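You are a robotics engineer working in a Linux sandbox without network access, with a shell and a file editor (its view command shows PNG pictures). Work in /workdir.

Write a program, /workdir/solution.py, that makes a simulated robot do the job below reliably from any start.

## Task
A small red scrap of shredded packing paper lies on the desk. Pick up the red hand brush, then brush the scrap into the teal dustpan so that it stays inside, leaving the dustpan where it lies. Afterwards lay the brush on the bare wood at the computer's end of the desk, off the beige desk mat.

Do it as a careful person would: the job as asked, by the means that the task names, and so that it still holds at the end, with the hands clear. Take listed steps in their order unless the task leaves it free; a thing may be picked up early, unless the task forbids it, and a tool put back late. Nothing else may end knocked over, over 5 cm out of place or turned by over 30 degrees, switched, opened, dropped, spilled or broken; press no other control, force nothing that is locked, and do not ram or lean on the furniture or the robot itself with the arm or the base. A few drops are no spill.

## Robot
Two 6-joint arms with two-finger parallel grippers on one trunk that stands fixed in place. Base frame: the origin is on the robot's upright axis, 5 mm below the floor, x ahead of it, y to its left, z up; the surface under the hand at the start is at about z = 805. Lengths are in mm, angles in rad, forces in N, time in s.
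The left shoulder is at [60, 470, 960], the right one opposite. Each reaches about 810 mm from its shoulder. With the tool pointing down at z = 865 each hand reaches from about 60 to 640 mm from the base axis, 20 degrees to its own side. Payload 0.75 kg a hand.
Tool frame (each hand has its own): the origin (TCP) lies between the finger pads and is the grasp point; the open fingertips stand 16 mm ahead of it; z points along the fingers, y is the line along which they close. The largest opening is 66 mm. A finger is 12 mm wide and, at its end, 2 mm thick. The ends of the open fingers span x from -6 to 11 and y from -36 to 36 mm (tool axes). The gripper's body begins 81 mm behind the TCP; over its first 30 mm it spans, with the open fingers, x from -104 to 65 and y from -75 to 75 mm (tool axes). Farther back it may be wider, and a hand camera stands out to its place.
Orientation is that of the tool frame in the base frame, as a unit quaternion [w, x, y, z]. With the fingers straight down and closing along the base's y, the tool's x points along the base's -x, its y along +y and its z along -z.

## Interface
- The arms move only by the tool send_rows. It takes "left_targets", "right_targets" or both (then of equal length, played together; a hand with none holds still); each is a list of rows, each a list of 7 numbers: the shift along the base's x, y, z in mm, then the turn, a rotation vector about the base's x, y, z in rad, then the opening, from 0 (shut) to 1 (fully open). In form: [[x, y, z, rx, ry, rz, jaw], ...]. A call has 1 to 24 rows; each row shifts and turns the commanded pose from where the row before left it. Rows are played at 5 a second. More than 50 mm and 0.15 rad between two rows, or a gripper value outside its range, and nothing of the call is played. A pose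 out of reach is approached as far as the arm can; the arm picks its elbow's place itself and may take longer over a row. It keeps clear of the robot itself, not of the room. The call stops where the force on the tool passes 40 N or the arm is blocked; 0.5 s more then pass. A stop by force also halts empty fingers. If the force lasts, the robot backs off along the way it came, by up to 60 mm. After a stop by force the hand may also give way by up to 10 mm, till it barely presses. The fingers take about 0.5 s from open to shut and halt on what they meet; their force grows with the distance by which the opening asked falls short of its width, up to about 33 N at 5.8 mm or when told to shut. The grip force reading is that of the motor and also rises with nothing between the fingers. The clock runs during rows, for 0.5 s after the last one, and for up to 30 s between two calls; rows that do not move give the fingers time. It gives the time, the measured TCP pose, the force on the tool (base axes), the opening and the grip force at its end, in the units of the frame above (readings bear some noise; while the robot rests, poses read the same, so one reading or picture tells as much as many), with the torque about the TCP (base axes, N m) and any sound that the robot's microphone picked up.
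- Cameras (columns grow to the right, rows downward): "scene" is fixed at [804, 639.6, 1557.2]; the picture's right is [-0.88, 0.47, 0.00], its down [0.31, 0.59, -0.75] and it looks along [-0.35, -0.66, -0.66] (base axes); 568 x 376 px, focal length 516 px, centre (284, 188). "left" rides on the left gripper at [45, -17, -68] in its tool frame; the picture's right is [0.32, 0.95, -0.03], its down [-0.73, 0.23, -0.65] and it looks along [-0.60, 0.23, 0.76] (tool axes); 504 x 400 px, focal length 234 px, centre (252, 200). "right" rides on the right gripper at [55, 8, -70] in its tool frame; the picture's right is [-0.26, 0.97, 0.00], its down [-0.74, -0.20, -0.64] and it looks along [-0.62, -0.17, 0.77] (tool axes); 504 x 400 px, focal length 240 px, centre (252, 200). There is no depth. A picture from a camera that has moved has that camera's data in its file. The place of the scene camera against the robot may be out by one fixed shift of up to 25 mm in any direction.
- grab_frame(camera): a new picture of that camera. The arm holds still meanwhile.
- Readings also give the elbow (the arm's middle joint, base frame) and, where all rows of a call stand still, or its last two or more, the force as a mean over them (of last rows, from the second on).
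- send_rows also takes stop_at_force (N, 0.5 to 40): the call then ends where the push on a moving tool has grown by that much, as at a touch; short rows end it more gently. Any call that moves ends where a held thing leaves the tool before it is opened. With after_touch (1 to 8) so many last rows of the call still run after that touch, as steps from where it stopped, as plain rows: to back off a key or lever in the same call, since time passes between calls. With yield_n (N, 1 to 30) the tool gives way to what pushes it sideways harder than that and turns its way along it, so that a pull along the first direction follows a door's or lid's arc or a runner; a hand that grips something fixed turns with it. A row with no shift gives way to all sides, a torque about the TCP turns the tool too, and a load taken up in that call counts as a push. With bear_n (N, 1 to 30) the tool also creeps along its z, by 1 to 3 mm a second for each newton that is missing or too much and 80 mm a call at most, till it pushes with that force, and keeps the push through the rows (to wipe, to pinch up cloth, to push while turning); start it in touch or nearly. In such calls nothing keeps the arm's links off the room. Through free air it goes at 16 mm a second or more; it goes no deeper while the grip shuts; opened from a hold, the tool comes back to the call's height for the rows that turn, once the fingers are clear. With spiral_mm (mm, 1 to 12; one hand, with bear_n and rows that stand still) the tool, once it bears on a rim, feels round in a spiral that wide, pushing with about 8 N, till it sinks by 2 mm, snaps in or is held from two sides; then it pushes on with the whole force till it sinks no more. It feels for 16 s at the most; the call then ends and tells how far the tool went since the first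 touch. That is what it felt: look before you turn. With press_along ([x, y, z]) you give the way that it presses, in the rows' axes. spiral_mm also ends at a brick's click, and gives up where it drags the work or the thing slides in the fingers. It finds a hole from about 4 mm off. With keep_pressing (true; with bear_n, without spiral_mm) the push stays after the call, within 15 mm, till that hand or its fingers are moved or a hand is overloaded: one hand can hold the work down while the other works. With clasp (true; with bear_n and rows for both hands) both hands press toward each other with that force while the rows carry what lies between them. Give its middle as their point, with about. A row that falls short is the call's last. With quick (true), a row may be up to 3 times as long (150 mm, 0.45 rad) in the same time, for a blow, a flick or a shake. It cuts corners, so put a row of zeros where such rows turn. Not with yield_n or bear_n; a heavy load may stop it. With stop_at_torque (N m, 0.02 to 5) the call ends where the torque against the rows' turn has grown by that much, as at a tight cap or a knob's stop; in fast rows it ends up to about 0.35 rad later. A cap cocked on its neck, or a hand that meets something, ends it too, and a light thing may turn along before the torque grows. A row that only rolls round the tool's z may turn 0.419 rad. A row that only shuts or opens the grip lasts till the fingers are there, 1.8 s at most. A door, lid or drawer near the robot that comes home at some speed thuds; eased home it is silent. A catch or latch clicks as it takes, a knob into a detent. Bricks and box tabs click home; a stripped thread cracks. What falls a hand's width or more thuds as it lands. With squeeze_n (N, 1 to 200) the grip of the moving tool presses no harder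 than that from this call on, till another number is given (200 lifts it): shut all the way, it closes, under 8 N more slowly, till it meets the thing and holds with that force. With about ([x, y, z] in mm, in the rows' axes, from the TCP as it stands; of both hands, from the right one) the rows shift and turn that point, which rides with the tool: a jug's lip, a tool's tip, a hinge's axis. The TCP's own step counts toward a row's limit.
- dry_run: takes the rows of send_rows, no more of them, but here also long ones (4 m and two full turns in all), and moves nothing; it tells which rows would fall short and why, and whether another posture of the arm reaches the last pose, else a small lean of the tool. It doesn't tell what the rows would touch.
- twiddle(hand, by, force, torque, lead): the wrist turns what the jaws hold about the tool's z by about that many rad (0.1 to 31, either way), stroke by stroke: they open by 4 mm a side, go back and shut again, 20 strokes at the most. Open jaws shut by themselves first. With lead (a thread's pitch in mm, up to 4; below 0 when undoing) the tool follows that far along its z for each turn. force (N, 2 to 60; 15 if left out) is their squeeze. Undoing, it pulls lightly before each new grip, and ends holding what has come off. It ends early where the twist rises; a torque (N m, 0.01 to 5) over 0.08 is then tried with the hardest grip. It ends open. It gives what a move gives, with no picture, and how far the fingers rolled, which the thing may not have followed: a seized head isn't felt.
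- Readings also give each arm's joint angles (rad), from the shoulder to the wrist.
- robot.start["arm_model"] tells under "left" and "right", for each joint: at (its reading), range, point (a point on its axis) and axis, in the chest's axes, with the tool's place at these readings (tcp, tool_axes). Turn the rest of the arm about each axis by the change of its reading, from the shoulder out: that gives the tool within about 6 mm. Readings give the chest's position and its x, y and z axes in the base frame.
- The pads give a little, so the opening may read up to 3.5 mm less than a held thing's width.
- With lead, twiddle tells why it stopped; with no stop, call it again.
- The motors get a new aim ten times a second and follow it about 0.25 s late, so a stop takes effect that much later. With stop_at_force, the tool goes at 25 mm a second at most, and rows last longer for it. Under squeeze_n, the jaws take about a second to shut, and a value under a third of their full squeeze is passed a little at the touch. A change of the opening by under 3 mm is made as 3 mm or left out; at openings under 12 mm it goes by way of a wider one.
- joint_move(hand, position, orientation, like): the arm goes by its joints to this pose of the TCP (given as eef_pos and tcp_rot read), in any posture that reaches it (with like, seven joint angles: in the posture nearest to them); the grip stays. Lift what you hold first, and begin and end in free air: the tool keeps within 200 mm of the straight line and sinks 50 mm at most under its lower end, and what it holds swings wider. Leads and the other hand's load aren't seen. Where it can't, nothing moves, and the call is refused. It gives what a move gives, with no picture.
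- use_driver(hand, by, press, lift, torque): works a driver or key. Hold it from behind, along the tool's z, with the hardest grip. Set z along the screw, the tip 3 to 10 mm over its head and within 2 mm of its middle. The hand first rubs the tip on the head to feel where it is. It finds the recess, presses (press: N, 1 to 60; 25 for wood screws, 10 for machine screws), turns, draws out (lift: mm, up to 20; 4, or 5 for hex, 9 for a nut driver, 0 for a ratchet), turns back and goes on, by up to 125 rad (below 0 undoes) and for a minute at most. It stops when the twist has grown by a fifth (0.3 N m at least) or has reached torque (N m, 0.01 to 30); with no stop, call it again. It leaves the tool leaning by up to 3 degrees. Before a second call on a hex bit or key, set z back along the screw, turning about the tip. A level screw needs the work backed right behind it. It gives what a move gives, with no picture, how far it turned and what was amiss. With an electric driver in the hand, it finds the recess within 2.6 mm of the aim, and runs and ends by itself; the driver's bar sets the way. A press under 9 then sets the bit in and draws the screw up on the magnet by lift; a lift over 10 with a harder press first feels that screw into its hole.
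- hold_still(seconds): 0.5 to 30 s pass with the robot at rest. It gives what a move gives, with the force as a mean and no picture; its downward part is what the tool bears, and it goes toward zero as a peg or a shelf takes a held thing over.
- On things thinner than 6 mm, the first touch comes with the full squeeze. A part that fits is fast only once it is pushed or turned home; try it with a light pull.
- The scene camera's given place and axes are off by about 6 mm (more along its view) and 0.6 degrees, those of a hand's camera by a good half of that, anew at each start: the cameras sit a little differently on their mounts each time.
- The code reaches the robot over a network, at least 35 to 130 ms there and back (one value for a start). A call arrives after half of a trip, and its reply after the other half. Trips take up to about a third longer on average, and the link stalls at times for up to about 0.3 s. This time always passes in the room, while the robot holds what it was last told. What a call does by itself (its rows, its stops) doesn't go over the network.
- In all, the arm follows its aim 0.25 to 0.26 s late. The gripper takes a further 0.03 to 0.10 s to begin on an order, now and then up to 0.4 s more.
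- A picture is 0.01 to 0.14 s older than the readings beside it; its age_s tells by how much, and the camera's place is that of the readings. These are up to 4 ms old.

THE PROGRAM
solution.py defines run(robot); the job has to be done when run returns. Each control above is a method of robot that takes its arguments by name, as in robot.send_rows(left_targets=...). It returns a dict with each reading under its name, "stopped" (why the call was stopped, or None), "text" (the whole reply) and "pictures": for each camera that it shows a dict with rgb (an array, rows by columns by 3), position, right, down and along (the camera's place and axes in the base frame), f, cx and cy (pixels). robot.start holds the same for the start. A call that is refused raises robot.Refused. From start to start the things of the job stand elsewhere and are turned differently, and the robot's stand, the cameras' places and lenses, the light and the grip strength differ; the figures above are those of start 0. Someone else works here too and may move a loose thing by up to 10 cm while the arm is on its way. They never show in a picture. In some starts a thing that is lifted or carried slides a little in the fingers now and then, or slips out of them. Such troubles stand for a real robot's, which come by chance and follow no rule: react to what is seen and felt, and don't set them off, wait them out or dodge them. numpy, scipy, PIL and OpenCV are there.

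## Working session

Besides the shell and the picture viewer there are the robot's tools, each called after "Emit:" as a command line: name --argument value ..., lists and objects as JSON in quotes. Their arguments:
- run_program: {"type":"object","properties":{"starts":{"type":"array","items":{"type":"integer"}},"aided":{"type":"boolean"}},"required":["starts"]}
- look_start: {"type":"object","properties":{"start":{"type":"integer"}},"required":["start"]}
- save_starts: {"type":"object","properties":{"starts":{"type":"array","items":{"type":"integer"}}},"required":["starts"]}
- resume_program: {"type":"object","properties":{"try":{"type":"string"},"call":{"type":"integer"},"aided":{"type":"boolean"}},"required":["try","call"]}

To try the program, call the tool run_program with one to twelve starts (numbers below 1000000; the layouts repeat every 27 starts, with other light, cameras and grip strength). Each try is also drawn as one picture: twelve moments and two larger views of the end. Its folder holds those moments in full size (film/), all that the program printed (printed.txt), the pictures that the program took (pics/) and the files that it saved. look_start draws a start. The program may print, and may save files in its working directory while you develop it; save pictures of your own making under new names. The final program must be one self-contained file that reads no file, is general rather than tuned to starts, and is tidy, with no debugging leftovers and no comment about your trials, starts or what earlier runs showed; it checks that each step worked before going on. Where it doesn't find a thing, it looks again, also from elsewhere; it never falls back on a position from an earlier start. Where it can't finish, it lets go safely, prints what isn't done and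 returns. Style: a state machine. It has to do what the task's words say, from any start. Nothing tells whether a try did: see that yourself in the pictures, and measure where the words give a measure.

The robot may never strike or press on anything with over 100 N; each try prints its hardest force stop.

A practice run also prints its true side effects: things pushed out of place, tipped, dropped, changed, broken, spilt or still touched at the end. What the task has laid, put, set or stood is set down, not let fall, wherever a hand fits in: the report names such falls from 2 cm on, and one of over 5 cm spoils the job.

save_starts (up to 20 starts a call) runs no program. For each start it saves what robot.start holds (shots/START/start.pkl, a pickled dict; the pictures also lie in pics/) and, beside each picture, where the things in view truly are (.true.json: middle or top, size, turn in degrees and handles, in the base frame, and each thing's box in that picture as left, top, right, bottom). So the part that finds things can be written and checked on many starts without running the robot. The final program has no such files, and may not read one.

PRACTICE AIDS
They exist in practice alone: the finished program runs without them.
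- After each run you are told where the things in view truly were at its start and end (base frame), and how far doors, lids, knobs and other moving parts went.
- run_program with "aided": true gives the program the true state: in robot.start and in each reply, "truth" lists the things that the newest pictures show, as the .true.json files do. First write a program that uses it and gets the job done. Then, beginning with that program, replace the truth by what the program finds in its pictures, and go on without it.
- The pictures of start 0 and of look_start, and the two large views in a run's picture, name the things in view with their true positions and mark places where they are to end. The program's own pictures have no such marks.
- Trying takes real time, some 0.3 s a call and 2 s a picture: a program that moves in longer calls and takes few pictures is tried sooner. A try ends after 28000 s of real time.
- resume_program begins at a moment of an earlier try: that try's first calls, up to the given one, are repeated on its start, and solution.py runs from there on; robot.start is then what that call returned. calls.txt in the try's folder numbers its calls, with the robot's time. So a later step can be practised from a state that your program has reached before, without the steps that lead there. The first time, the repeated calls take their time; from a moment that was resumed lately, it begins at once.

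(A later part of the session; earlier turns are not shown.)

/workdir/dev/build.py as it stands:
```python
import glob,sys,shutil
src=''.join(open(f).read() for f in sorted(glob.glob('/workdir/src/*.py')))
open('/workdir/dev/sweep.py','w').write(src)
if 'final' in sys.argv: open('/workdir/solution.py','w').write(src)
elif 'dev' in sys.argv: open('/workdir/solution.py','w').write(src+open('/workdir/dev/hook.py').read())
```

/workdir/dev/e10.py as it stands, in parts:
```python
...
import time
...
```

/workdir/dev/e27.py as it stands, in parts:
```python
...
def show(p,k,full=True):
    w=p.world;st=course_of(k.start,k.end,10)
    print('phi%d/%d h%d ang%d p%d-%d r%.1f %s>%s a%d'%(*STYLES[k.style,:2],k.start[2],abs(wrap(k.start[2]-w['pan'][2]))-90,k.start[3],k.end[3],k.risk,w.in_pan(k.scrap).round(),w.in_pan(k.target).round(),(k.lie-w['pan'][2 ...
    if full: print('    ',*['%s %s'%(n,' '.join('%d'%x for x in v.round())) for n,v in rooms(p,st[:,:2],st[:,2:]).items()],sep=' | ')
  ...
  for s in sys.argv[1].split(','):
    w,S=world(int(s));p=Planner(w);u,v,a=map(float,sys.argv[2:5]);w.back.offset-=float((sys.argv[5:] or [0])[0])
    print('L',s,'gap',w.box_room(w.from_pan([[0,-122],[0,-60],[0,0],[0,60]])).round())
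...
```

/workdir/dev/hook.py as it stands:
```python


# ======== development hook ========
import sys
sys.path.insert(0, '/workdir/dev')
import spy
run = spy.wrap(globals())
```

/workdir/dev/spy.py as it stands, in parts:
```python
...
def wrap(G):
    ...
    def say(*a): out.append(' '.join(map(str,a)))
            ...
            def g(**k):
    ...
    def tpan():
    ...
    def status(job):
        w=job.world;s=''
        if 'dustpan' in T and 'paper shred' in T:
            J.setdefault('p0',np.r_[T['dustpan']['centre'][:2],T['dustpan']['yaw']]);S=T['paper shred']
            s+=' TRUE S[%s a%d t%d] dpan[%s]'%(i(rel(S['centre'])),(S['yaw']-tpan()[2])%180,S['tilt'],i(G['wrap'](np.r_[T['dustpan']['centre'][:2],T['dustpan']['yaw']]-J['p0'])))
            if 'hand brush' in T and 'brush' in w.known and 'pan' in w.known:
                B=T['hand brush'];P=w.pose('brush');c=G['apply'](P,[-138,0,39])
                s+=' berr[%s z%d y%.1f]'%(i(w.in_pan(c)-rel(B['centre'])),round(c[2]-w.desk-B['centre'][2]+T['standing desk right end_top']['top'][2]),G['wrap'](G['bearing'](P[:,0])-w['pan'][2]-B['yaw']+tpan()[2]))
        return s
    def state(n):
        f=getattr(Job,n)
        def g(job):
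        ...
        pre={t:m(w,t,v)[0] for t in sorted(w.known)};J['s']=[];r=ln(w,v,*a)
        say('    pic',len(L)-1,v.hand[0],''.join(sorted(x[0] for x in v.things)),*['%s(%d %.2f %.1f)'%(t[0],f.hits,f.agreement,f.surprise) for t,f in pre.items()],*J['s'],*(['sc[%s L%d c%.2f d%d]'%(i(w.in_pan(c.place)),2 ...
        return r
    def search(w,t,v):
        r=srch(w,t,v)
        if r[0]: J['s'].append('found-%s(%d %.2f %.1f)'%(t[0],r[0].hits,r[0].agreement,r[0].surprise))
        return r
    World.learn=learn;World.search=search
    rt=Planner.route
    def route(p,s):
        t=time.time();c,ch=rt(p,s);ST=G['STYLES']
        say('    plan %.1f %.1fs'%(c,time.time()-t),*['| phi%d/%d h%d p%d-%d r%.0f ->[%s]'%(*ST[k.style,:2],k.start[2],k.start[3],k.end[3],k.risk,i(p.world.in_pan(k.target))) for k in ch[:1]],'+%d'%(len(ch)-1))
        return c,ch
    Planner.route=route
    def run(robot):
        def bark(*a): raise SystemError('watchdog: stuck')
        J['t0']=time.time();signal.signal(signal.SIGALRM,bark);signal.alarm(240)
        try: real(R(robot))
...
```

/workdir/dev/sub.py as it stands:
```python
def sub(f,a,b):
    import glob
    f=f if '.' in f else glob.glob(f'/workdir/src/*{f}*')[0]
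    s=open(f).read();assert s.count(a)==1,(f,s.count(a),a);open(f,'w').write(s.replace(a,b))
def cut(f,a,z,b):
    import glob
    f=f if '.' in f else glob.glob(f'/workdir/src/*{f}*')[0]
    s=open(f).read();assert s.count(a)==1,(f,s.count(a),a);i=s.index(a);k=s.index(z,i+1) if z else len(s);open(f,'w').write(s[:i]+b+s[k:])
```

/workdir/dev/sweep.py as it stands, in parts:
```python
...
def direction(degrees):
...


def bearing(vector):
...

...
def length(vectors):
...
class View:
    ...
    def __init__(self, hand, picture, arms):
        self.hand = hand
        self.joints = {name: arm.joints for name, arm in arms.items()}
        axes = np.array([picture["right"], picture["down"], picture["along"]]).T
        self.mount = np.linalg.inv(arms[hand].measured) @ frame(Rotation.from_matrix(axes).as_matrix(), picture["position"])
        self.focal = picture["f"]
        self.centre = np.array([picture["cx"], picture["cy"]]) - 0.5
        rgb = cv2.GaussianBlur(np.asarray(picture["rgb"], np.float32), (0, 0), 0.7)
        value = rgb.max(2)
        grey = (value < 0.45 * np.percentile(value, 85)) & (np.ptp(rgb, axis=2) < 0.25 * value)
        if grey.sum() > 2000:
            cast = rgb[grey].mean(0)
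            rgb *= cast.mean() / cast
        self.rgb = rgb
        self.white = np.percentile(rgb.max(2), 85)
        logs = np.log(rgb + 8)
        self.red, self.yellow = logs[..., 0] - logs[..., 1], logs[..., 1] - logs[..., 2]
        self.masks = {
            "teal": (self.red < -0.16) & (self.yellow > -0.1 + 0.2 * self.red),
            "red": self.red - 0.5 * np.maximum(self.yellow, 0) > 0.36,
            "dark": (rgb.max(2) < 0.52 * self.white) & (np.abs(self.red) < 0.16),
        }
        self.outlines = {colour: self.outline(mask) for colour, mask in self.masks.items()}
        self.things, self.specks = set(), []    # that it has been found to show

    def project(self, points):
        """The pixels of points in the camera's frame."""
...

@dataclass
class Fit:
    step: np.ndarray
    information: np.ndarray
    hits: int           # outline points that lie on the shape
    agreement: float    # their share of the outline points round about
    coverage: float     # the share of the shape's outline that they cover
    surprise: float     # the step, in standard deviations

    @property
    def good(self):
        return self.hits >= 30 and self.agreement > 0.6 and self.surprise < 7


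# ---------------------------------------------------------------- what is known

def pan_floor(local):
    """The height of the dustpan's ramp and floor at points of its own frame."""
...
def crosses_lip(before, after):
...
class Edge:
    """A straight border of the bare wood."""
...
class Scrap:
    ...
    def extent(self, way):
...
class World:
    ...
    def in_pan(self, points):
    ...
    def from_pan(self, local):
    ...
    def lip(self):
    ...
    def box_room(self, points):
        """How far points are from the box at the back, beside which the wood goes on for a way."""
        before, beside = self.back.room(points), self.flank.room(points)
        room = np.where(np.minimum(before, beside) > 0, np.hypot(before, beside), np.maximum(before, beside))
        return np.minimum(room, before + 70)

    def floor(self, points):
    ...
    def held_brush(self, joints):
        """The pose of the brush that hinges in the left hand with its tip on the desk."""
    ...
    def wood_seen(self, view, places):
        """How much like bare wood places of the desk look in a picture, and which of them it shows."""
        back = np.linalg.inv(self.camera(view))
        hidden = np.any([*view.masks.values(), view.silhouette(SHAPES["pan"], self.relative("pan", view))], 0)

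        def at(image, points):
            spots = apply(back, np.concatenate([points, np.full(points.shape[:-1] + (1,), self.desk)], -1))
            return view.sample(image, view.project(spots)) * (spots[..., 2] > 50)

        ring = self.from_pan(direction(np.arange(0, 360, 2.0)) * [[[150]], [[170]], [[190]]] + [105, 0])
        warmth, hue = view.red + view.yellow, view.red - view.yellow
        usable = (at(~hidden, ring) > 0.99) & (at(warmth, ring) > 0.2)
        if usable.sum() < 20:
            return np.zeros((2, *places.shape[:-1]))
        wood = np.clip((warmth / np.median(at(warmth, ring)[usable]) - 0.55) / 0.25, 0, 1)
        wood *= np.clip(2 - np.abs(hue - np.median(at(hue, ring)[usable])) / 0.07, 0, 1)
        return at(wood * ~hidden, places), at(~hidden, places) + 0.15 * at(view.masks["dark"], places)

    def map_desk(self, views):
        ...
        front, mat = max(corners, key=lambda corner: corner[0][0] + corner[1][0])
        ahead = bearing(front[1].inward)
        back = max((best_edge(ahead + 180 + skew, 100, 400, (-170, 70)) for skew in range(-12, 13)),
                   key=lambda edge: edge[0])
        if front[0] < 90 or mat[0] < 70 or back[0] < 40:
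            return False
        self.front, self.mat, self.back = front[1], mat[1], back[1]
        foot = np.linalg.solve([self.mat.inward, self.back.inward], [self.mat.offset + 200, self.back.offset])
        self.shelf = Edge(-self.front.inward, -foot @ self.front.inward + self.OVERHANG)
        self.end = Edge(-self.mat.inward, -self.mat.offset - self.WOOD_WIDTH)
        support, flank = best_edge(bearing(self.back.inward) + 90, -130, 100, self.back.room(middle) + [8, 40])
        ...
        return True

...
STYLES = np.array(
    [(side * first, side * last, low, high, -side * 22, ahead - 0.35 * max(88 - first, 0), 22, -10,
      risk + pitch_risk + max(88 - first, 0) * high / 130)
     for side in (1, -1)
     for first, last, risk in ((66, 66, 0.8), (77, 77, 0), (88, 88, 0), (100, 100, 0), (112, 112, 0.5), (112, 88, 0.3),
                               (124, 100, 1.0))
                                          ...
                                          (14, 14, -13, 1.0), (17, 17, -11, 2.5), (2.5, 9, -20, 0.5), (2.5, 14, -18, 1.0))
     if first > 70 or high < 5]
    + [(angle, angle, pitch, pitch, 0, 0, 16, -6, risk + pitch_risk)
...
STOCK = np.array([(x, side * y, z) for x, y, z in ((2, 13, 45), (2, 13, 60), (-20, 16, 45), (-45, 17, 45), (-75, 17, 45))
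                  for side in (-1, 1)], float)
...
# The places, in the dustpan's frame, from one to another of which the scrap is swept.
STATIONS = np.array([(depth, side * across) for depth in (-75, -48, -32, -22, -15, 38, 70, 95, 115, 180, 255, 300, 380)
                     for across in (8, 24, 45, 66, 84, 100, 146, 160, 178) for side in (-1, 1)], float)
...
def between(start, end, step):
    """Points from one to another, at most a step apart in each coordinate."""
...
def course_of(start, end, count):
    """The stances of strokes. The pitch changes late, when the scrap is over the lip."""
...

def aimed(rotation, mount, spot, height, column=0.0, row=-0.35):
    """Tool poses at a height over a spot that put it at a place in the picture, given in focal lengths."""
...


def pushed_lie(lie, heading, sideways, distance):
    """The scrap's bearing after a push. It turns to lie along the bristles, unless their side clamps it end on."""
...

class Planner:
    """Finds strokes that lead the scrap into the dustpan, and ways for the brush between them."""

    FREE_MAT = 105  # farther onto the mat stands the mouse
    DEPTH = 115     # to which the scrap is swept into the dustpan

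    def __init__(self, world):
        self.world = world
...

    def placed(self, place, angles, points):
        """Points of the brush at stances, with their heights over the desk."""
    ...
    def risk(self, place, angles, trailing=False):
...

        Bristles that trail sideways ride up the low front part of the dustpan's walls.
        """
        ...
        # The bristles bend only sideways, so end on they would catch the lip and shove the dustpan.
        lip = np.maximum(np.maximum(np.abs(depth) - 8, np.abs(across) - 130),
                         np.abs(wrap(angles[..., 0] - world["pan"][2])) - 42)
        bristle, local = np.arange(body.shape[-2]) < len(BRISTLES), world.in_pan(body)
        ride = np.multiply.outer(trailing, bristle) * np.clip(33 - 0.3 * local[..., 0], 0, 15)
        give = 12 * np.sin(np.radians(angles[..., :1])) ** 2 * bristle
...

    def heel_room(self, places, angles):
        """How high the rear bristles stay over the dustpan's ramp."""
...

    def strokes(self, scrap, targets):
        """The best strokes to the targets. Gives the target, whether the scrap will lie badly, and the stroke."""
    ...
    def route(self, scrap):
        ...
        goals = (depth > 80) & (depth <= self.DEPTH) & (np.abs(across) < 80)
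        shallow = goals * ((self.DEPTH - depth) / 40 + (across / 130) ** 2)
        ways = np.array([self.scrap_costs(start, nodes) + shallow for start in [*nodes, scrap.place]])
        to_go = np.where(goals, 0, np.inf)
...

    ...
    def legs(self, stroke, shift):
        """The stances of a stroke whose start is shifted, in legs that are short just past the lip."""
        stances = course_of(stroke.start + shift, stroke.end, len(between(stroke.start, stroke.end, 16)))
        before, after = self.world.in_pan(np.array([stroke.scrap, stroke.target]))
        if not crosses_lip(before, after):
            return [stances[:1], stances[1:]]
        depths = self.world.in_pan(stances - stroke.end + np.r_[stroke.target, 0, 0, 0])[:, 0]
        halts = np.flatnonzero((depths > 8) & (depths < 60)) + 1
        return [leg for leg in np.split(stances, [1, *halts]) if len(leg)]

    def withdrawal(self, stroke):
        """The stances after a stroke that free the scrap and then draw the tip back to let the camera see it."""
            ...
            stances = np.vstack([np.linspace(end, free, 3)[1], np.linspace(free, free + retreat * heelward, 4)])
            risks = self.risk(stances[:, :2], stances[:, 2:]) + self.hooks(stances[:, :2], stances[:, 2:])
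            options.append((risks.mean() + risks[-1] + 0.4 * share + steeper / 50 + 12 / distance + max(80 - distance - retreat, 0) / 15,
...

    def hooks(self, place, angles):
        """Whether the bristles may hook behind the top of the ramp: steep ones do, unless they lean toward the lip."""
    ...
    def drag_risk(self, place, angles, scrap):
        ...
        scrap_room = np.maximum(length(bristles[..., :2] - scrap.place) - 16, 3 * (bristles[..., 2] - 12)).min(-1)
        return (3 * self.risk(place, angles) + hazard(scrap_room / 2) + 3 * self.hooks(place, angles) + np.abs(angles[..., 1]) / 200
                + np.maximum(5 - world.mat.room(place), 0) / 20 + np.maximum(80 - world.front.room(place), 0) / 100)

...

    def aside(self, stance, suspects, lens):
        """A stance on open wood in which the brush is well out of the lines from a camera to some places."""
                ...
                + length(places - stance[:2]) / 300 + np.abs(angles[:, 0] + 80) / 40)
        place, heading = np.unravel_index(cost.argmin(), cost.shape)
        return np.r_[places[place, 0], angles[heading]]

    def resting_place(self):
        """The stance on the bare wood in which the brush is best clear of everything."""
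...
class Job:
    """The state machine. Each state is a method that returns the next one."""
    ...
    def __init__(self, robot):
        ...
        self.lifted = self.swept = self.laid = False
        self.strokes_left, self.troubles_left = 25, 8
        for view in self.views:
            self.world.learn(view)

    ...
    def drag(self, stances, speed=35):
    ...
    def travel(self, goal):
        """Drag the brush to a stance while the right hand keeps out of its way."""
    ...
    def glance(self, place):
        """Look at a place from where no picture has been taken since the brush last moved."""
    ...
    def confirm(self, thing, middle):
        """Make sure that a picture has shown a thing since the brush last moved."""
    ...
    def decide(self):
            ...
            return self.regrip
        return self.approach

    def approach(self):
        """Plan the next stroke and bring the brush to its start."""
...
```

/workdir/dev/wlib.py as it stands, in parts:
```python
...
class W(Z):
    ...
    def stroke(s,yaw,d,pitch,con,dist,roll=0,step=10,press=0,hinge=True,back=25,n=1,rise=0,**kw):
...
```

```bash
cd /workdir/dev && cat > ed.py <<'EOF'
from sub import *
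cut('plan','@dataclass\nclass Stroke','class Planner','''@dataclass
class Stroke:
    """One stroke, or many in arrays."""

    scrap: np.ndarray
    target: np.ndarray
    start: np.ndarray
    end: np.ndarray
    slant: float    # of its way from the heading
    lie: float      # the bearing in which it leaves the scrap
    risk: float

    def __getitem__(self, index):
        return Stroke(*(field[index] for field in vars(self).values()))


''')
cut('plan','    def strokes(self','    def route','''    def candidates(self, scrap, targets):
        """Strokes of all styles to the targets, with their risk of losing the scrap, and the numbers of their targets."""
        course = bearing((targets - scrap.place).T)
        headings = wrap(course[:, None] - STYLES[:, 0])
        number, style = np.nonzero((headings > -115) & (headings < 30))
        first, last, low, high, lean, ahead, run_up, through, risk = STYLES[style].T
        heading, way, target = headings[number, style], direction(course[number]), targets[number]
        distance = length(target - scrap.place)
        lie = pushed_lie(bearing(scrap.half), heading, lean != 0, distance)
        lead = np.where(pan_floor(self.world.in_pan(target)) > 0, -3, 12 * np.abs((direction(lie) * way).sum(1)))
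        start, end = (np.c_[scrap.place + way * progress[:, None] - ahead[:, None] * direction(turned), turned, pitch, lean]
                      for progress, turned, pitch in ((-run_up - scrap.extent(way), heading, low),
                                                      (distance + through - lead, heading + first - last, high)))
        drift = np.tan(np.radians(np.maximum(np.abs(first) - 15, 0) * (np.abs(first) < 45))) * distance
        end_on = (lean == 0) & (scrap.extent(direction(heading + 90)) < 8)
        risk = risk * (0.6 + distance / 250) + (drift / 8) ** 2 + 1.5 * end_on
        for place, failure in self.failures:
            if length(place - scrap.place) < 30:
                risk += 1.5 * np.exp(-length((start - failure.start)[:, 2:] / [20, 10, 20]) - np.abs(failure.slant - first) / 40)
        return Stroke(np.broadcast_to(scrap.place, target.shape), target, start, end, first, lie, risk), number

    def lies_badly(self, lie, heading):
        """Whether a scrap that lies so would jam at the lip: before a brush that goes heel first, it has to lead with one end."""
        inward = wrap(heading - self.world["pan"][2])
        angle = np.sign(inward) * (lie - self.world["pan"][2] - 90) % 180
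        return (np.abs(inward) > 90) & ((angle < 14) | (angle > 128))

    def ramp_risk(self, scrap, strokes):
        """What the dustpan's ramp adds to the risk of strokes.

        Its lip is a small step, over which the scrap is rolled by a low brush that lies nearly
        along it. End on, the bristles would catch the lip or the top of the ramp.
        """
        axis, before = self.world["pan"][2], self.world.in_pan(scrap.place)
        heading, pitch, lean = strokes.start[:, 2:].T
        lie = pushed_lie(bearing(scrap.half), heading, lean != 0, max(-before[0] - scrap.extent(direction(axis)), 0))
        skew = np.maximum(np.abs(wrap(heading - axis)) - 90, 0)
        at_lip = (0.4 * np.maximum(pitch - 4, 0) + pitch * skew / 70 + np.maximum(skew - 25, 0) ** 2 / 60
                  + 3 * self.lies_badly(lie, heading))
        after = self.world.in_pan(strokes.target)
        end_on = (lean == 0) * (pan_floor(after) > 0) * (2.5 + 6 * (np.abs(strokes.slant) > 90))
        return np.where(crosses_lip(before, after), at_lip + 2 * end_on, 3 * (strokes.end[:, 3] > pitch) + end_on)

    def strokes(self, scrap, targets):
        """The best strokes to the targets. Gives the target's number, whether the scrap will lie badly, and the stroke."""
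        strokes, number = self.candidates(scrap, targets)
        heading, _, lean = strokes.start[:, 2:].T
        depth, across = self.world.in_pan(strokes.target).T
        outcome = 2 * number + (self.lies_badly(strokes.lie, heading) & (depth < 0) & (np.abs(across) < 110))
        trailing = (lean != 0) & (np.abs(strokes.slant) > 80) & (np.abs(wrap(heading + strokes.slant - self.world["pan"][2])) < 35)
        places, angles = np.split(course_of(strokes.start, strokes.end, 14), [2], -1)
        strokes.risk += self.ramp_risk(scrap, strokes)
        order = np.lexsort((strokes.risk + self.risk(places[[0, 6, -1]], angles[[0, 6, -1]], trailing).max(0), outcome))
        promising = order[np.arange(len(order)) - np.searchsorted(outcome[order], outcome[order]) < 8]
        strokes, outcome, places, angles = strokes[promising], outcome[promising], places[:, promising], angles[:, promising]
        on_heel = (self.heel_room(places, angles) < -4.5).mean(0)
        strokes.risk += self.risk(places, angles, trailing[promising]).max(0) + 4 * on_heel
        for kind in np.unique(outcome):
            yield kind // 2, kind % 2, strokes[np.where(outcome == kind, strokes.risk, np.inf).argmin()]

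''')
sub('plan','''max(88 - first, 0), 22, -10,''','''max(88 - first, 0), 22, 0.9 * high - 16,''')
sub('plan','''     if first > 70 or high < 5]''','''     if first > 80 or high == low and (first > 70 or high < 5)]''')
sub('plan','''        shallow = goals * ((self.DEPTH - depth) / 40 + (across / 130) ** 2)
''','''        shallow = np.where(goals, (self.DEPTH - depth) / 40 + (across / 130) ** 2, pan_floor(STATIONS) > 0)
''')
sub('plan','''np.abs(depth) - 8, np.abs(across) - 130),
                         np.abs(wrap(angles[..., 0] - world["pan"][2])) - 42)''','''np.abs(depth) - 12, np.abs(across) - 130),
                         np.abs(wrap(angles[..., 0] - world["pan"][2])) - 44)''')
sub('plan','''+ 3 * self.hooks(place, angles)''','''+ 10 * self.hooks(place, angles)''')
sub('plan','''stances[:, 2:]) + self.hooks(''','''stances[:, 2:]) + 3 * self.hooks(''')
cut('plan','''        stances = course_of(stroke.start + shift''','    def withdrawal','''        before, after = self.world.in_pan(np.array([stroke.scrap, stroke.target]))
        stances = course_of(stroke.start + shift, stroke.end, len(between(stroke.start, stroke.end, 2)))
        depths = self.world.in_pan(stances[:, :2] - stroke.end[:2] + stroke.target)[:, 0]
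        halts = [(depths < depth).sum() for depth in (9, 20, 33, 50) if crosses_lip(before, after) and depth < after[0] - 8]
        return [stances[:1]] + [leg[::-8][::-1] for leg in np.split(stances[5:], np.array(halts, int) - 5) if len(leg)]

''')
sub('plan','''    def aside(self''','''    def shove(self, distance):
        """Two stances between which the brush's nose pushes the box back from the lip."""
        world, way = self.world, -self.world.back.inward
        places = world.from_pan(self.ENTRY) + np.arange(10, 50, 2.0)[:, None, None] * way
        angles = np.array([(bearing(way) + skew, pitch, 0) for skew in range(-20, 21, 5) for pitch in (12, 15, 18, 21)])
        start = best_stance(places, angles, self.risk(places, angles))
        room = world.box_room(self.placed(start[:2], start[2:], STOCK)).min()
        return start, start + np.r_[(room + distance) * way, 0, 0, 0]

    def aside(self''')
sub('plan','''        place, heading = np.unravel_index(cost.argmin(), cost.shape)
        return np.r_[places[place, 0], angles[heading]]

    def resting''','''        return best_stance(places, angles, cost)

    def resting''')
sub('plan','''        place, heading = np.unravel_index(cost.argmin(), cost.shape)
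        return np.r_[places[place, 0], angles[heading]]
''','''        return best_stance(places, angles, cost)
''')
sub('plan','''def aimed(''','''def best_stance(places, angles, cost):
    place, angle = np.unravel_index(cost.argmin(), cost.shape)
    return np.r_[places[place, 0], angles[angle]]


def aimed(''')
sub('plan','''    DEPTH = 115 ''','''    ENTRY = (0, -100)   # where it is swept over a lip that faces away from the robot
    DEPTH = 115 ''')
sub('plan','''    ENTRY = (0, -100)   # where it is swept over a lip that faces away from the robot
    DEPTH = 115     # to which the scrap is swept into the dustpan
''','''    DEPTH = 115         # to which the scrap is swept into the dustpan
    ENTRY = (0, -100)   # where it crosses a lip that faces away from the robot
''')
sub('plan','FREE_MAT = 105  #','FREE_MAT = 105      #')
sub('view','''        self.things, self.specks = set(), []    # that it has been found to show
''','''        self.things, self.specks = set(), []    # that it has been found to show
        self.horizon = None                     # an edge beyond which things have moved since
''')
sub('world','''        return at(wood * ~hidden, places), at(~hidden, places) + 0.15 * at(view.masks["dark"], places)
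''','''        current = view.horizon.room(places) > 4 if view.horizon else 1
        return current * at(wood * ~hidden, places), current * (at(~hidden, places) + 0.15 * at(view.masks["dark"], places))
''')
sub('world','''        self.shelf = Edge(''','''        self.shelf = self.shelf or Edge(''')
sub('world','''        """How far points are from the box at the back, beside which the wood goes on for a way."""''','''        """How far points are from the box at the back and the shelf's leg. On the box's other side the wood goes on."""''')
sub('world','''        return np.minimum(room, before + 70)
''','''        leg = np.maximum(self.shelf.room(points) + self.OVERHANG, self.mat.room(points) - 90)
        return np.min([room, before + 70, leg], 0)
''')
sub('job','''        return self.approach

''','''        if self.shoved < 22 and self.world.box_room(self.world.from_pan(Planner.ENTRY)) < 60:
            return self.make_room
        return self.approach

    def make_room(self):
        """Ease the box back a little where it stands too close to the lip for the brush to get in between."""
        world, entry = self.world, self.world.from_pan(Planner.ENTRY)
        self.travel(self.planner.shove(0)[0])
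        self.confirm("brush", -60)
        distance = min(70 - world.box_room(entry), 32 - self.shoved)
        start, end = self.planner.shove(distance)
        self.shoved += distance
        for view in self.views:
            view.horizon = view.horizon or world.back
        world.back = Edge(world.back.inward, world.back.offset - distance)
        self.drag([start, end, end], 6)
        self.drag([(start + end) / 2], 15)
        self.glance(world.from_pan([-30, 0]))
        return self.find_scrap

''')
sub('job','''        self.strokes_left, self.troubles_left = 25, 8
''','''        self.shoved = 0     # how far the box has been pushed
        self.strokes_left, self.troubles_left = 25, 8
''')
sub('spy.py',"'| phi%d/%d h%d p%d-%d r%.0f ->[%s]'%(*ST[k.style,:2],","'| phi%d/%d h%d p%d-%d r%.0f ->[%s]'%(k.slant,round(k.slant+k.start[2]-k.end[2]),")
sub('spy.py',"        return s\n","            if 'keycap box' in T and w.mat and w.box_room(w.from_pan([0,-100]))<90: b=T['keycap box'];s+=' gap %d/%d'%(w.box_room(w.from_pan([0,-100])),(tpan()[:2]-100*G['direction'](tpan()[2]+90)-b['centre'][:2])@G['direction'](b['yaw']-90)-b['size'][1]/2)\n        return s\n")
sub('e10.py',"(*STYLES[k.style,:2],","(k.slant,round(k.slant+k.start[2]-k.end[2]),")
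sub('e27.py',"(*STYLES[k.style,:2],","(k.slant,round(k.slant+k.start[2]-k.end[2]),")
sub('e10.py',"p=Planner(w);","p=Planner(w);g=w.box_room(w.from_pan(p.ENTRY));g<60 and print('  gap',g.round(),[np.r_[w.in_pan(k),k[2:],p.risk(k[:2],k[2:])].round() for k in p.shove(min(70-g,32))]);w.back.offset-=(g<60)*(min(70-g,32)-3);")
EOF
python ed.py && python build.py dev && (python e10.py 2 3 13 16 19 7 9 12 > /tmp/a & python e10.py 23 24 25 8 22 1 0 11 > /tmp/b; wait; cat /tmp/a /tmp/b)
```

```text
2 12.2 20.0s [376. -89.] | phi112/88 h-63 p4-4 r0.7 >300,-178 a37 | phi88/88 h-89 p4-4 r0.1 >180,-178 a92 | phi0/0 h-6 p12-12 r0.7 >-22,-160 a84 | phi-15/-15 h-66 p12-12 r1.6 >-48,-8 a24 | phi-88/-88 h-68 p2-2 r1.6 >115,66 a24
  gap 43.0 [array([ -12., -101.,  -21.,   18.,    0.,    2.]), array([ -46., -103.,  -21.,   18.,    0.,   49.])]
3 26.5 17.8s [410. -62.] | phi100/100 h-68 p4-4 r0.0 >255,-178 a177 | phi0/0 h-8 p12-12 r2.5 >-15,-160 a86 | phi-15/-15 h-64 p12-12 r2.4 >-32,-100 a30 | phi-77/-77 h-30 p14-14 r5.8 >-15,-24 a30 | phi-100/-100 h-61 p4-4 r8.0 >95,24 a30
13 24.4 17.9s [ 381. -144.] | phi88/88 h-82 p4-4 r0.0 >255,-178 a107 | phi0/0 h-13 p12-12 r1.0 >-15,-160 a86 | phi-15/-15 h-69 p12-12 r2.3 >-32,-100 a30 | phi-77/-77 h-40 p17-17 r4.4 >-15,-45 a30 | phi-15/-15 h-66 p12-12 r1.9 >-22,-24 a33 | phi-88/-88 h-68 p4-4 r6.1 >115,66 a33
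16 19.0 16.8s [ 346. -239.] | phi15/15 h-48 p12-12 r0.9 >255,-178 a41 | phi8/8 h-14 p12-12 r1.4 >-22,-146 a75 | phi-15/-15 h-75 p12-12 r3.0 >-22,-45 a15 | phi-88/-88 h-72 p2-9 r3.1 >38,-24 a15 | phi-124/-100 h-26 p6-6 r1.7 >95,8 a153
19 15.3 19.9s [347. -47.] | phi100/100 h-80 p2-2 r2.5 >255,-84 a101 | phi88/88 h0 p10-10 r0.9 >255,-178 a101 | phi0/0 h-5 p12-12 r0.9 >-22,-160 a86 | phi-15/-15 h-67 p12-12 r1.5 >-48,-8 a24 | phi-88/-88 h-75 p2-9 r2.0 >115,45 a24
7 3.5 8.4s [-82.  55.] | phi0/0 h-74 p12-12 r0.4 >-75,-8 a6 | phi88/88 h-83 p4-4 r0.3 >115,-24 a6
9 3.3 8.0s [-68.  20.] | phi0/0 h-94 p12-12 r0.4 >-75,-8 a166 | phi88/88 h-83 p4-4 r0.4 >115,-24 a166
12 5.6 8.0s [  38. -186.] | phi88/88 h0 p10-10 r0.5 >-75,-160 a79 | phi88/88 h-78 p4-4 r0.0 >-75,66 a79 | phi-77/-77 h-15 p4-4 r0.6 >115,24 a64
23 33.9 26.1s [ 413. -102.] | phi88/88 h-83 p4-4 r0.0 >255,-178 a117 | phi0/0 h-27 p12-12 r1.5 >-15,-146 a83 | phi-77/-77 h-25 p17-17 r8.3 >-22,-100 a83 | phi-77/-77 h-38 p17-17 r6.2 >-15,-8 a83 | phi-112/-88 h-72 p2-2 r8.7 >95,24 a128
24 11.0 12.9s [ 306. -140.] | phi88/88 h-53 p4-4 r0.0 >255,-178 a60 | phi0/0 h-5 p12-12 r0.9 >-22,-160 a86 | phi-15/-15 h-68 p12-12 r1.9 >-48,8 a23 | phi-100/-100 h-69 p2-2 r2.2 >115,45 a23
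  gap 36.0 [array([ -10., -100.,  -10.,   15.,    0.,    3.]), array([ -48., -100.,  -10.,   15.,    0.,   54.])]
25 23.7 16.5s [398.  -4.] | phi88/88 h-37 p6-6 r1.1 >255,-178 a142 | phi0/0 h-3 p12-12 r1.0 >-15,-160 a86 | phi-15/-15 h-64 p12-12 r2.7 >-32,-66 a25 | phi-77/-77 h-29 p14-14 r7.6 >-15,-8 a150 | phi-100/-100 h-66 p4-4 r3.5 >115,24 a113
8 3.5 5.5s [-55.  -9.] | phi66/66 h-78 p2-2 r2.0 >115,-24 a35
22 6.9 9.5s [ 107. -160.] | phi180/180 h-83 p22-22 r1.4 >-48,-146 a84 | phi88/88 h-76 p6-6 r0.3 >-48,66 a84 | phi-77/-77 h-20 p4-4 r0.6 >115,8 a57
1 3.4 7.0s [-77.  36.] | phi8/8 h-84 p12-12 r0.6 >-48,-45 a11 | phi88/88 h-86 p4-4 r0.2 >115,-24 a11
0 5.1 1.3s [-117.  156.] | phi15/15 h-87 p12-12 r1.2 >-75,-8 a179 | phi77/77 h-78 p4-4 r0.8 >115,-24 a179
11 7.3 8.4s [ 158. -154.] | phi180/180 h-83 p22-22 r1.7 >-75,-160 a91 | phi88/88 h-83 p4-4 r0.1 >-75,66 a91 | phi-88/-88 h-24 p4-4 r0.1 >95,-24 a60
```

```bash
cd /workdir/dev && python e27.py 13,23 38 -66 24; python e27.py 13 38 -45 60;  python e27.py 13 -32 -100 30;  python e27.py 13 -22 -84 30; python e27.py 3,25 -32 -100 30 26
```

```text
L 13 gap [ 73.  78.  83. 111.]
2.8 phi112/88 h-31 ang68 p4-4 r0.5 [ 38. -66.]>[  38. -100.] a158
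     | pan 18 17 16 15 15 14 14 13 13 11 | box 73 73 74 74 75 75 76 77 78 78 | hand 0 0 0 0 0 0 0 0 0 0 | heel 0 0 0 0 0 0 0 0 0 0
8.3 phi-22/-22 h-78 ang21 p18-18 r7.3 [ 38. -66.]>[ 38. -45.] a21
     | pan 1 2 2 6 6 6 10 11 11 14 | box 95 95 96 96 96 97 97 98 98 98 | hand 0 0 0 0 0 1 1 1 1 1 | heel 20 20 15 15 15 15 15 15 15 15
8.9 phi-22/-22 h-78 ang21 p18-18 r7.8 [ 38. -66.]>[ 38. -24.] a21
     | pan 1 2 6 6 11 11 14 16 16 22 | box 95 95 96 97 97 98 99 99 100 100 | hand 0 0 0 0 1 1 1 1 2 3 | heel 20 15 15 15 15 15 15 15 15 15
L 23 gap [ 55.  74.  97. 140.]
2.5 phi-88/-88 h-23 ang87 p2-2 r1.4 [ 38. -66.]>[ 38. -45.] a177
     | pan 5 10 14 19 23 24 24 24 24 24 | box 78 80 81 82 84 85 86 88 89 90 | hand 0 0 0 0 0 1 1 1 1 1 | heel 0 0 0 0 0 0 0 0 0 0
2.5 phi88/88 h-19 ang88 p4-4 r0.2 [ 38. -66.]>[  38. -100.] a1
     | pan 31 31 31 31 31 31 29 23 17 11 | box 76 74 72 71 69 67 65 63 61 59 | hand 0 0 0 0 0 0 0 0 0 0 | heel 0 0 0 0 0 0 0 0 0 0
3.2 phi-88/-88 h-23 ang88 p2-2 r2.1 [ 38. -66.]>[ 38. -24.] a178
     | pan 5 12 19 24 24 24 24 24 24 24 | box 78 80 82 84 87 89 91 93 95 97 | hand 0 0 0 1 1 1 1 1 2 2 | heel 0 0 0 0 0 0 0 0 0 0
L 13 gap [ 73.  78.  83. 111.]
1.4 phi100/100 h-20 ang79 p4-4 r0.4 [ 38. -45.]>[ 38. -66.] a60
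     | pan 32 32 32 32 32 32 32 32 27 21 | box 79 79 78 78 77 77 77 76 76 75 | hand 0 0 0 0 0 0 0 0 0 0 | heel 0 0 0 0 0 0 0 0 0 0
1.6 phi112/88 h-32 ang67 p4-4 r0.5 [ 38. -45.]>[ 38. -84.] a60
     | pan 37 35 34 33 32 31 31 31 30 27 | box 75 75 76 76 77 77 78 78 79 80 | hand 0 0 0 0 0 0 0 0 0 0 | heel 0 0 0 0 0 0 0 0 0 0
2.9 phi112/88 h-32 ang68 p4-4 r0.6 [ 38. -45.]>[  38. -100.] a60
     | pan 37 35 34 33 29 26 22 19 16 11 | box 75 75 75 76 76 76 77 77 78 78 | hand 0 0 0 0 0 0 0 0 0 0 | heel 0 0 0 0 0 0 0 0 0 0
L 13 gap [ 73.  78.  83. 111.]
13.2 phi-124/-100 h-66 ang34 p2-14 r10.9 [ -32. -100.]>[  38. -100.] a29
     | pan 26 18 11 1 -3 -6 -8 -8 -8 -8 | box -1 11 24 36 49 61 73 86 98 110 | hand 1 1 0 0 0 0 0 0 0 0 | heel 2 2 3 3 4 5 6 9 12 16
14.0 phi-112/-88 h-65 ang34 p2-14 r12.5 [ -32. -100.]>[ 38. -84.] a29
     | pan 29 20 11 1 -2 -6 -8 -8 -7 -7 | box -3 10 23 36 48 61 74 86 99 112 | hand 1 1 0 0 0 0 0 0 0 0 | heel 2 2 3 3 4 5 4 5 6 10
20.1 phi-77/-77 h-74 ang25 p17-17 r18.5 [ -32. -100.]>[ 38. -45.] a29
     | pan 34 20 12 12 10 7 4 4 5 3 | box 5 17 29 41 53 65 77 89 101 112 | hand 2 1 0 0 0 0 0 0 0 0 | heel 12 12 12 12 12 10 8 8 8 12
L 13 gap [ 73.  78.  83. 111.]
5.3 phi-100/-100 h-73 ang26 p2-14 r4.1 [-22. -84.]>[ 38. -66.] a29
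     | pan 21 10 -1 -4 -6 -8 -10 -9 -8 -7 | box 12 22 33 44 55 65 76 87 97 107 | hand 2 1 0 0 0 0 0 0 0 0 | heel 2 2 3 3 4 4 3 4 5 10
6.8 phi-124/-100 h-66 ang34 p2-9 r5.6 [-22. -84.]>[ 38. -84.] a29
     | pan 9 2 -4 -5 -6 -8 -10 -10 -9 -10 | box 9 20 31 42 53 64 75 85 96 107 | hand 1 1 0 0 0 0 0 0 1 2 | heel 2 2 2 3 3 3 2 3 4 5
20.7 phi-88/-88 h-68 ang31 p17-17 r19.3 [-22. -84.]>[ 38. -45.] a29
     | pan 18 12 12 11 8 4 2 3 0 0 | box 14 25 35 46 57 68 79 90 100 111 | hand 0 0 0 1 0 0 0 0 0 0 | heel 12 12 12 12 10 9 7 7 11 12
L 3 gap [ 67.  71.  76. 101.]
25.5 phi-77/-77 h-69 ang25 p17-17 r23.8 [ -32. -100.]>[ 38. -45.] a29
     | pan 34 20 12 12 10 7 4 4 5 3 | box -1 11 23 35 46 58 70 82 93 105 | hand 4 1 0 0 0 0 0 0 0 0 | heel 12 12 12 12 12 10 8 8 8 12
26.5 phi-77/-77 h-63 ang31 p17-17 r24.5 [ -32. -100.]>[95. 24.] a29
     | pan 30 12 11 8 5 4 5 12 16 4 | box -1 17 35 54 72 90 109 128 148 169 | hand 0 0 0 0 0 0 0 0 0 0 | heel 12 12 12 10 7 10 13 12 12 12
26.5 phi-77/-77 h-67 ang27 p17-17 r24.6 [ -32. -100.]>[95.  8.] a29
     | pan 32 12 12 8 5 4 3 -3 9 11 | box -1 17 36 54 73 91 109 128 147 167 | hand 1 0 0 0 0 0 0 0 0 0 | heel 12 12 12 10 8 8 13 12 12 12
L 25 gap [62. 62. 62. 77.]
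36.6 phi-88/-88 h-66 ang23 p2-14 r35.1 [ -32. -100.]>[ 38. -66.] a30
     | pan 40 27 14 1 -4 -6 -8 -8 -8 -6 | box -12 0 11 23 34 45 57 68 79 90 | hand 0 0 0 0 0 0 0 0 0 0 | heel 2 2 3 3 4 4 3 4 5 10
38.4 phi-100/-100 h-67 ang22 p2-14 r37.0 [ -32. -100.]>[ 38. -84.] a30
     | pan 39 27 15 3 -2 -6 -8 -9 -8 -8 | box -13 -2 10 21 33 45 56 68 80 91 | hand 0 0 0 0 0 0 0 0 0 0 | heel 2 2 3 3 4 5 4 4 5 10
39.0 phi-88/-88 h-63 ang26 p2-14 r37.4 [ -32. -100.]>[ 70. -45.] a30
     | pan 38 21 4 -5 -9 -12 -12 -12 -13 -14 | box -12 3 18 33 48 63 77 92 107 121 | hand 0 0 0 0 0 0 0 0 0 0 | heel 2 2 3 3 3 2 2 8 8 10
```

```bash
cd /workdir/dev && cat > ed.py <<'EOF'
from sub import *
sub('plan','np.clip(33 - 0.3 * local[..., 0], 0, 15)','np.clip(33 - 0.25 * local[..., 0], 9, 15)')
sub('plan','Bristles that trail sideways ride up the low front part of the dustpan\'s walls.','Bristles that trail sideways ride a little way up the dustpan\'s walls, most easily at their low front.')
sub('plan','self.world["pan"][2])) < 35)','self.world["pan"][2])) < 45)')
sub('plan','38, 70, 95, 115','38, 84, 98, 115')
sub('plan','max(88 - first, 0), 22, 0.9','max(88 - first, 0), 22 if high == low else 17, 0.9')
sub('plan','* high / 130)','* high / 80)')
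EOF
python ed.py && python build.py dev && (python e10.py 3 13 16 19 > /tmp/a & python e10.py 23 24 25 2 > /tmp/b; wait; cat /tmp/a /tmp/b)
```

```text
  gap 43.0 [array([ -12., -101.,  -21.,   18.,    0.,    2.]), array([ -46., -103.,  -21.,   18.,    0.,   49.])]
3 24.5 16.1s [410. -62.] | phi100/100 h-68 p4-4 r0.0 >255,-178 a177 | phi0/0 h-8 p12-12 r2.5 >-15,-160 a86 | phi-15/-15 h-64 p12-12 r2.4 >-32,-100 a30 | phi-77/-77 h-30 p14-14 r6.5 >-15,-24 a30 | phi-112/-88 h-63 p2-14 r5.2 >84,-8 a30
13 19.9 15.2s [ 381. -144.] | phi88/88 h-88 p4-4 r0.2 >180,-178 a101 | phi0/0 h-18 p12-12 r1.2 >-32,-146 a81 | phi-66/-66 h-46 p2-2 r3.2 >-22,-100 a81 | phi-88/-88 h-72 p2-14 r2.3 >38,-66 a117 | phi-112/-88 h-35 p17-17 r4.0 >84,-24 a154
16 17.7 14.7s [ 346. -239.] | phi15/15 h-48 p12-12 r0.9 >255,-178 a41 | phi8/8 h-14 p12-12 r1.4 >-22,-146 a75 | phi-15/-15 h-75 p12-12 r3.0 >-22,-45 a15 | phi-112/-88 h-68 p2-14 r5.2 >84,-45 a15
19 15.0 17.7s [347. -47.] | phi100/100 h-80 p2-2 r2.5 >255,-84 a101 | phi88/88 h0 p10-10 r0.9 >255,-178 a101 | phi0/0 h-5 p12-12 r0.9 >-22,-160 a86 | phi-15/-15 h-67 p12-12 r1.5 >-48,-8 a24 | phi-88/-88 h-75 p2-9 r1.8 >115,45 a24
23 33.4 24.0s [ 413. -102.] | phi88/88 h-83 p4-4 r0.0 >255,-178 a117 | phi0/0 h-27 p12-12 r1.5 >-15,-146 a83 | phi-77/-77 h-34 p17-17 r13.2 >-15,-24 a83 | phi-112/-112 h-71 p4-4 r8.7 >84,8 a129
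24 10.8 10.7s [ 306. -140.] | phi88/88 h-53 p4-4 r0.0 >255,-178 a60 | phi0/0 h-5 p12-12 r0.9 >-22,-160 a86 | phi-15/-15 h-67 p12-12 r1.6 >-48,-8 a24 | phi-88/-88 h-69 p2-9 r2.1 >115,66 a24
  gap 36.0 [array([ -10., -100.,  -10.,   15.,    0.,    3.]), array([ -48., -100.,  -10.,   15.,    0.,   54.])]
25 21.6 14.1s [398.  -4.] | phi88/88 h-37 p6-6 r1.1 >255,-178 a142 | phi0/0 h-6 p12-12 r1.5 >-22,-146 a83 | phi-22/-22 h-68 p12-12 r7.5 >-22,-24 a22 | phi-112/-88 h-68 p2-14 r4.4 >98,-24 a22
2 12.2 19.8s [376. -89.] | phi112/88 h-63 p4-4 r0.7 >300,-178 a37 | phi88/88 h-89 p4-4 r0.1 >180,-178 a92 | phi0/0 h-6 p12-12 r0.7 >-22,-160 a84 | phi-15/-15 h-66 p12-12 r1.6 >-48,-8 a24 | phi-88/-88 h-68 p2-2 r1.6 >115,66 a24
```

```bash
cd /workdir/dev && cat > ed.py <<'EOF'
from sub import *
sub('plan',''' & (np.abs(wrap(heading + strokes.slant - self.world["pan"][2])) < 45)''','')
sub('spy.py',"    rt=Planner.route\n","""    dr=Job.drag
    def drag(job,stances,speed=35):
        dr(job,stances,speed);w=job.world;P=w.held_brush(job.left.joints);g=stances[-1];h,l,p=G['Rotation'].from_matrix(P[:3,:3]).as_euler('ZXY',degrees=True)
        say('    drag',len(L)-1,'to',i([*w.in_pan(g),*g[2:]]),'err',i([*G['direction']([g[2],g[2]+90])@(P[:2,3]-g[:2]),h-g[2],p-g[3],l-g[4]]))
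    Job.drag=drag
    rt=Planner.route
""")
EOF
python ed.py && python build.py dev && (python e10.py 3 13 16 > /tmp/a & python e10.py 23 25 7 8 > /tmp/b; wait; cat /tmp/a /tmp/b | cut -c1-400)
```

```text
  gap 43.0 [array([ -12., -101.,  -21.,   18.,    0.,    2.]), array([ -46., -103.,  -21.,   18.,    0.,   49.])]
3 22.7 15.1s [410. -62.] | phi100/100 h-58 p6-6 r0.3 >300,-178 a126 | phi0/0 h-5 p12-12 r0.7 >98,-178 a90 | phi0/0 h-18 p12-12 r0.8 >-32,-146 a76 | phi-88/-88 h-19 p2-2 r4.1 >-22,-100 a76 | phi-88/-88 h-67 p2-14 r2.5 >38,-66 a117 | phi-112/-88 h-30 p17-17 r4.0 >84,-24 a154
13 19.2 16.3s [ 381. -144.] | phi88/88 h-88 p4-4 r0.2 >180,-178 a101 | phi0/0 h-18 p12-12 r1.2 >-32,-146 a81 | phi-88/-88 h-24 p2-2 r2.5 >-22,-100 a81 | phi-88/-88 h-72 p2-14 r2.3 >38,-66 a117 | phi-112/-88 h-35 p17-17 r4.0 >84,-24 a154
16 17.7 14.8s [ 346. -239.] | phi15/15 h-48 p12-12 r0.9 >255,-178 a41 | phi8/8 h-14 p12-12 r1.4 >-22,-146 a75 | phi-15/-15 h-75 p12-12 r3.0 >-22,-45 a15 | phi-112/-88 h-68 p2-14 r5.2 >84,-45 a15
23 33.4 24.8s [ 413. -102.] | phi88/88 h-83 p4-4 r0.0 >255,-178 a117 | phi0/0 h-27 p12-12 r1.5 >-15,-146 a83 | phi-77/-77 h-34 p17-17 r13.2 >-15,-24 a83 | phi-112/-112 h-71 p4-4 r8.7 >84,8 a129
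  gap 36.0 [array([ -10., -100.,  -10.,   15.,    0.,    3.]), array([ -48., -100.,  -10.,   15.,    0.,   54.])]
25 20.7 13.0s [398.  -4.] | phi88/88 h-37 p6-6 r1.1 >255,-178 a142 | phi0/0 h-6 p12-12 r1.4 >-32,-146 a83 | phi-88/-88 h-14 p2-2 r2.5 >-22,-100 a83 | phi-88/-88 h-62 p2-14 r2.4 >38,-66 a117 | phi-112/-88 h-25 p17-17 r4.0 >84,-24 a154
7 3.5 8.6s [-82.  55.] | phi0/0 h-74 p12-12 r0.4 >-75,-8 a6 | phi88/88 h-83 p4-4 r0.3 >115,-24 a6
8 2.9 0.6s [-55.  -9.] | phi88/88 h-81 p4-4 r0.7 >84,24 a35
```

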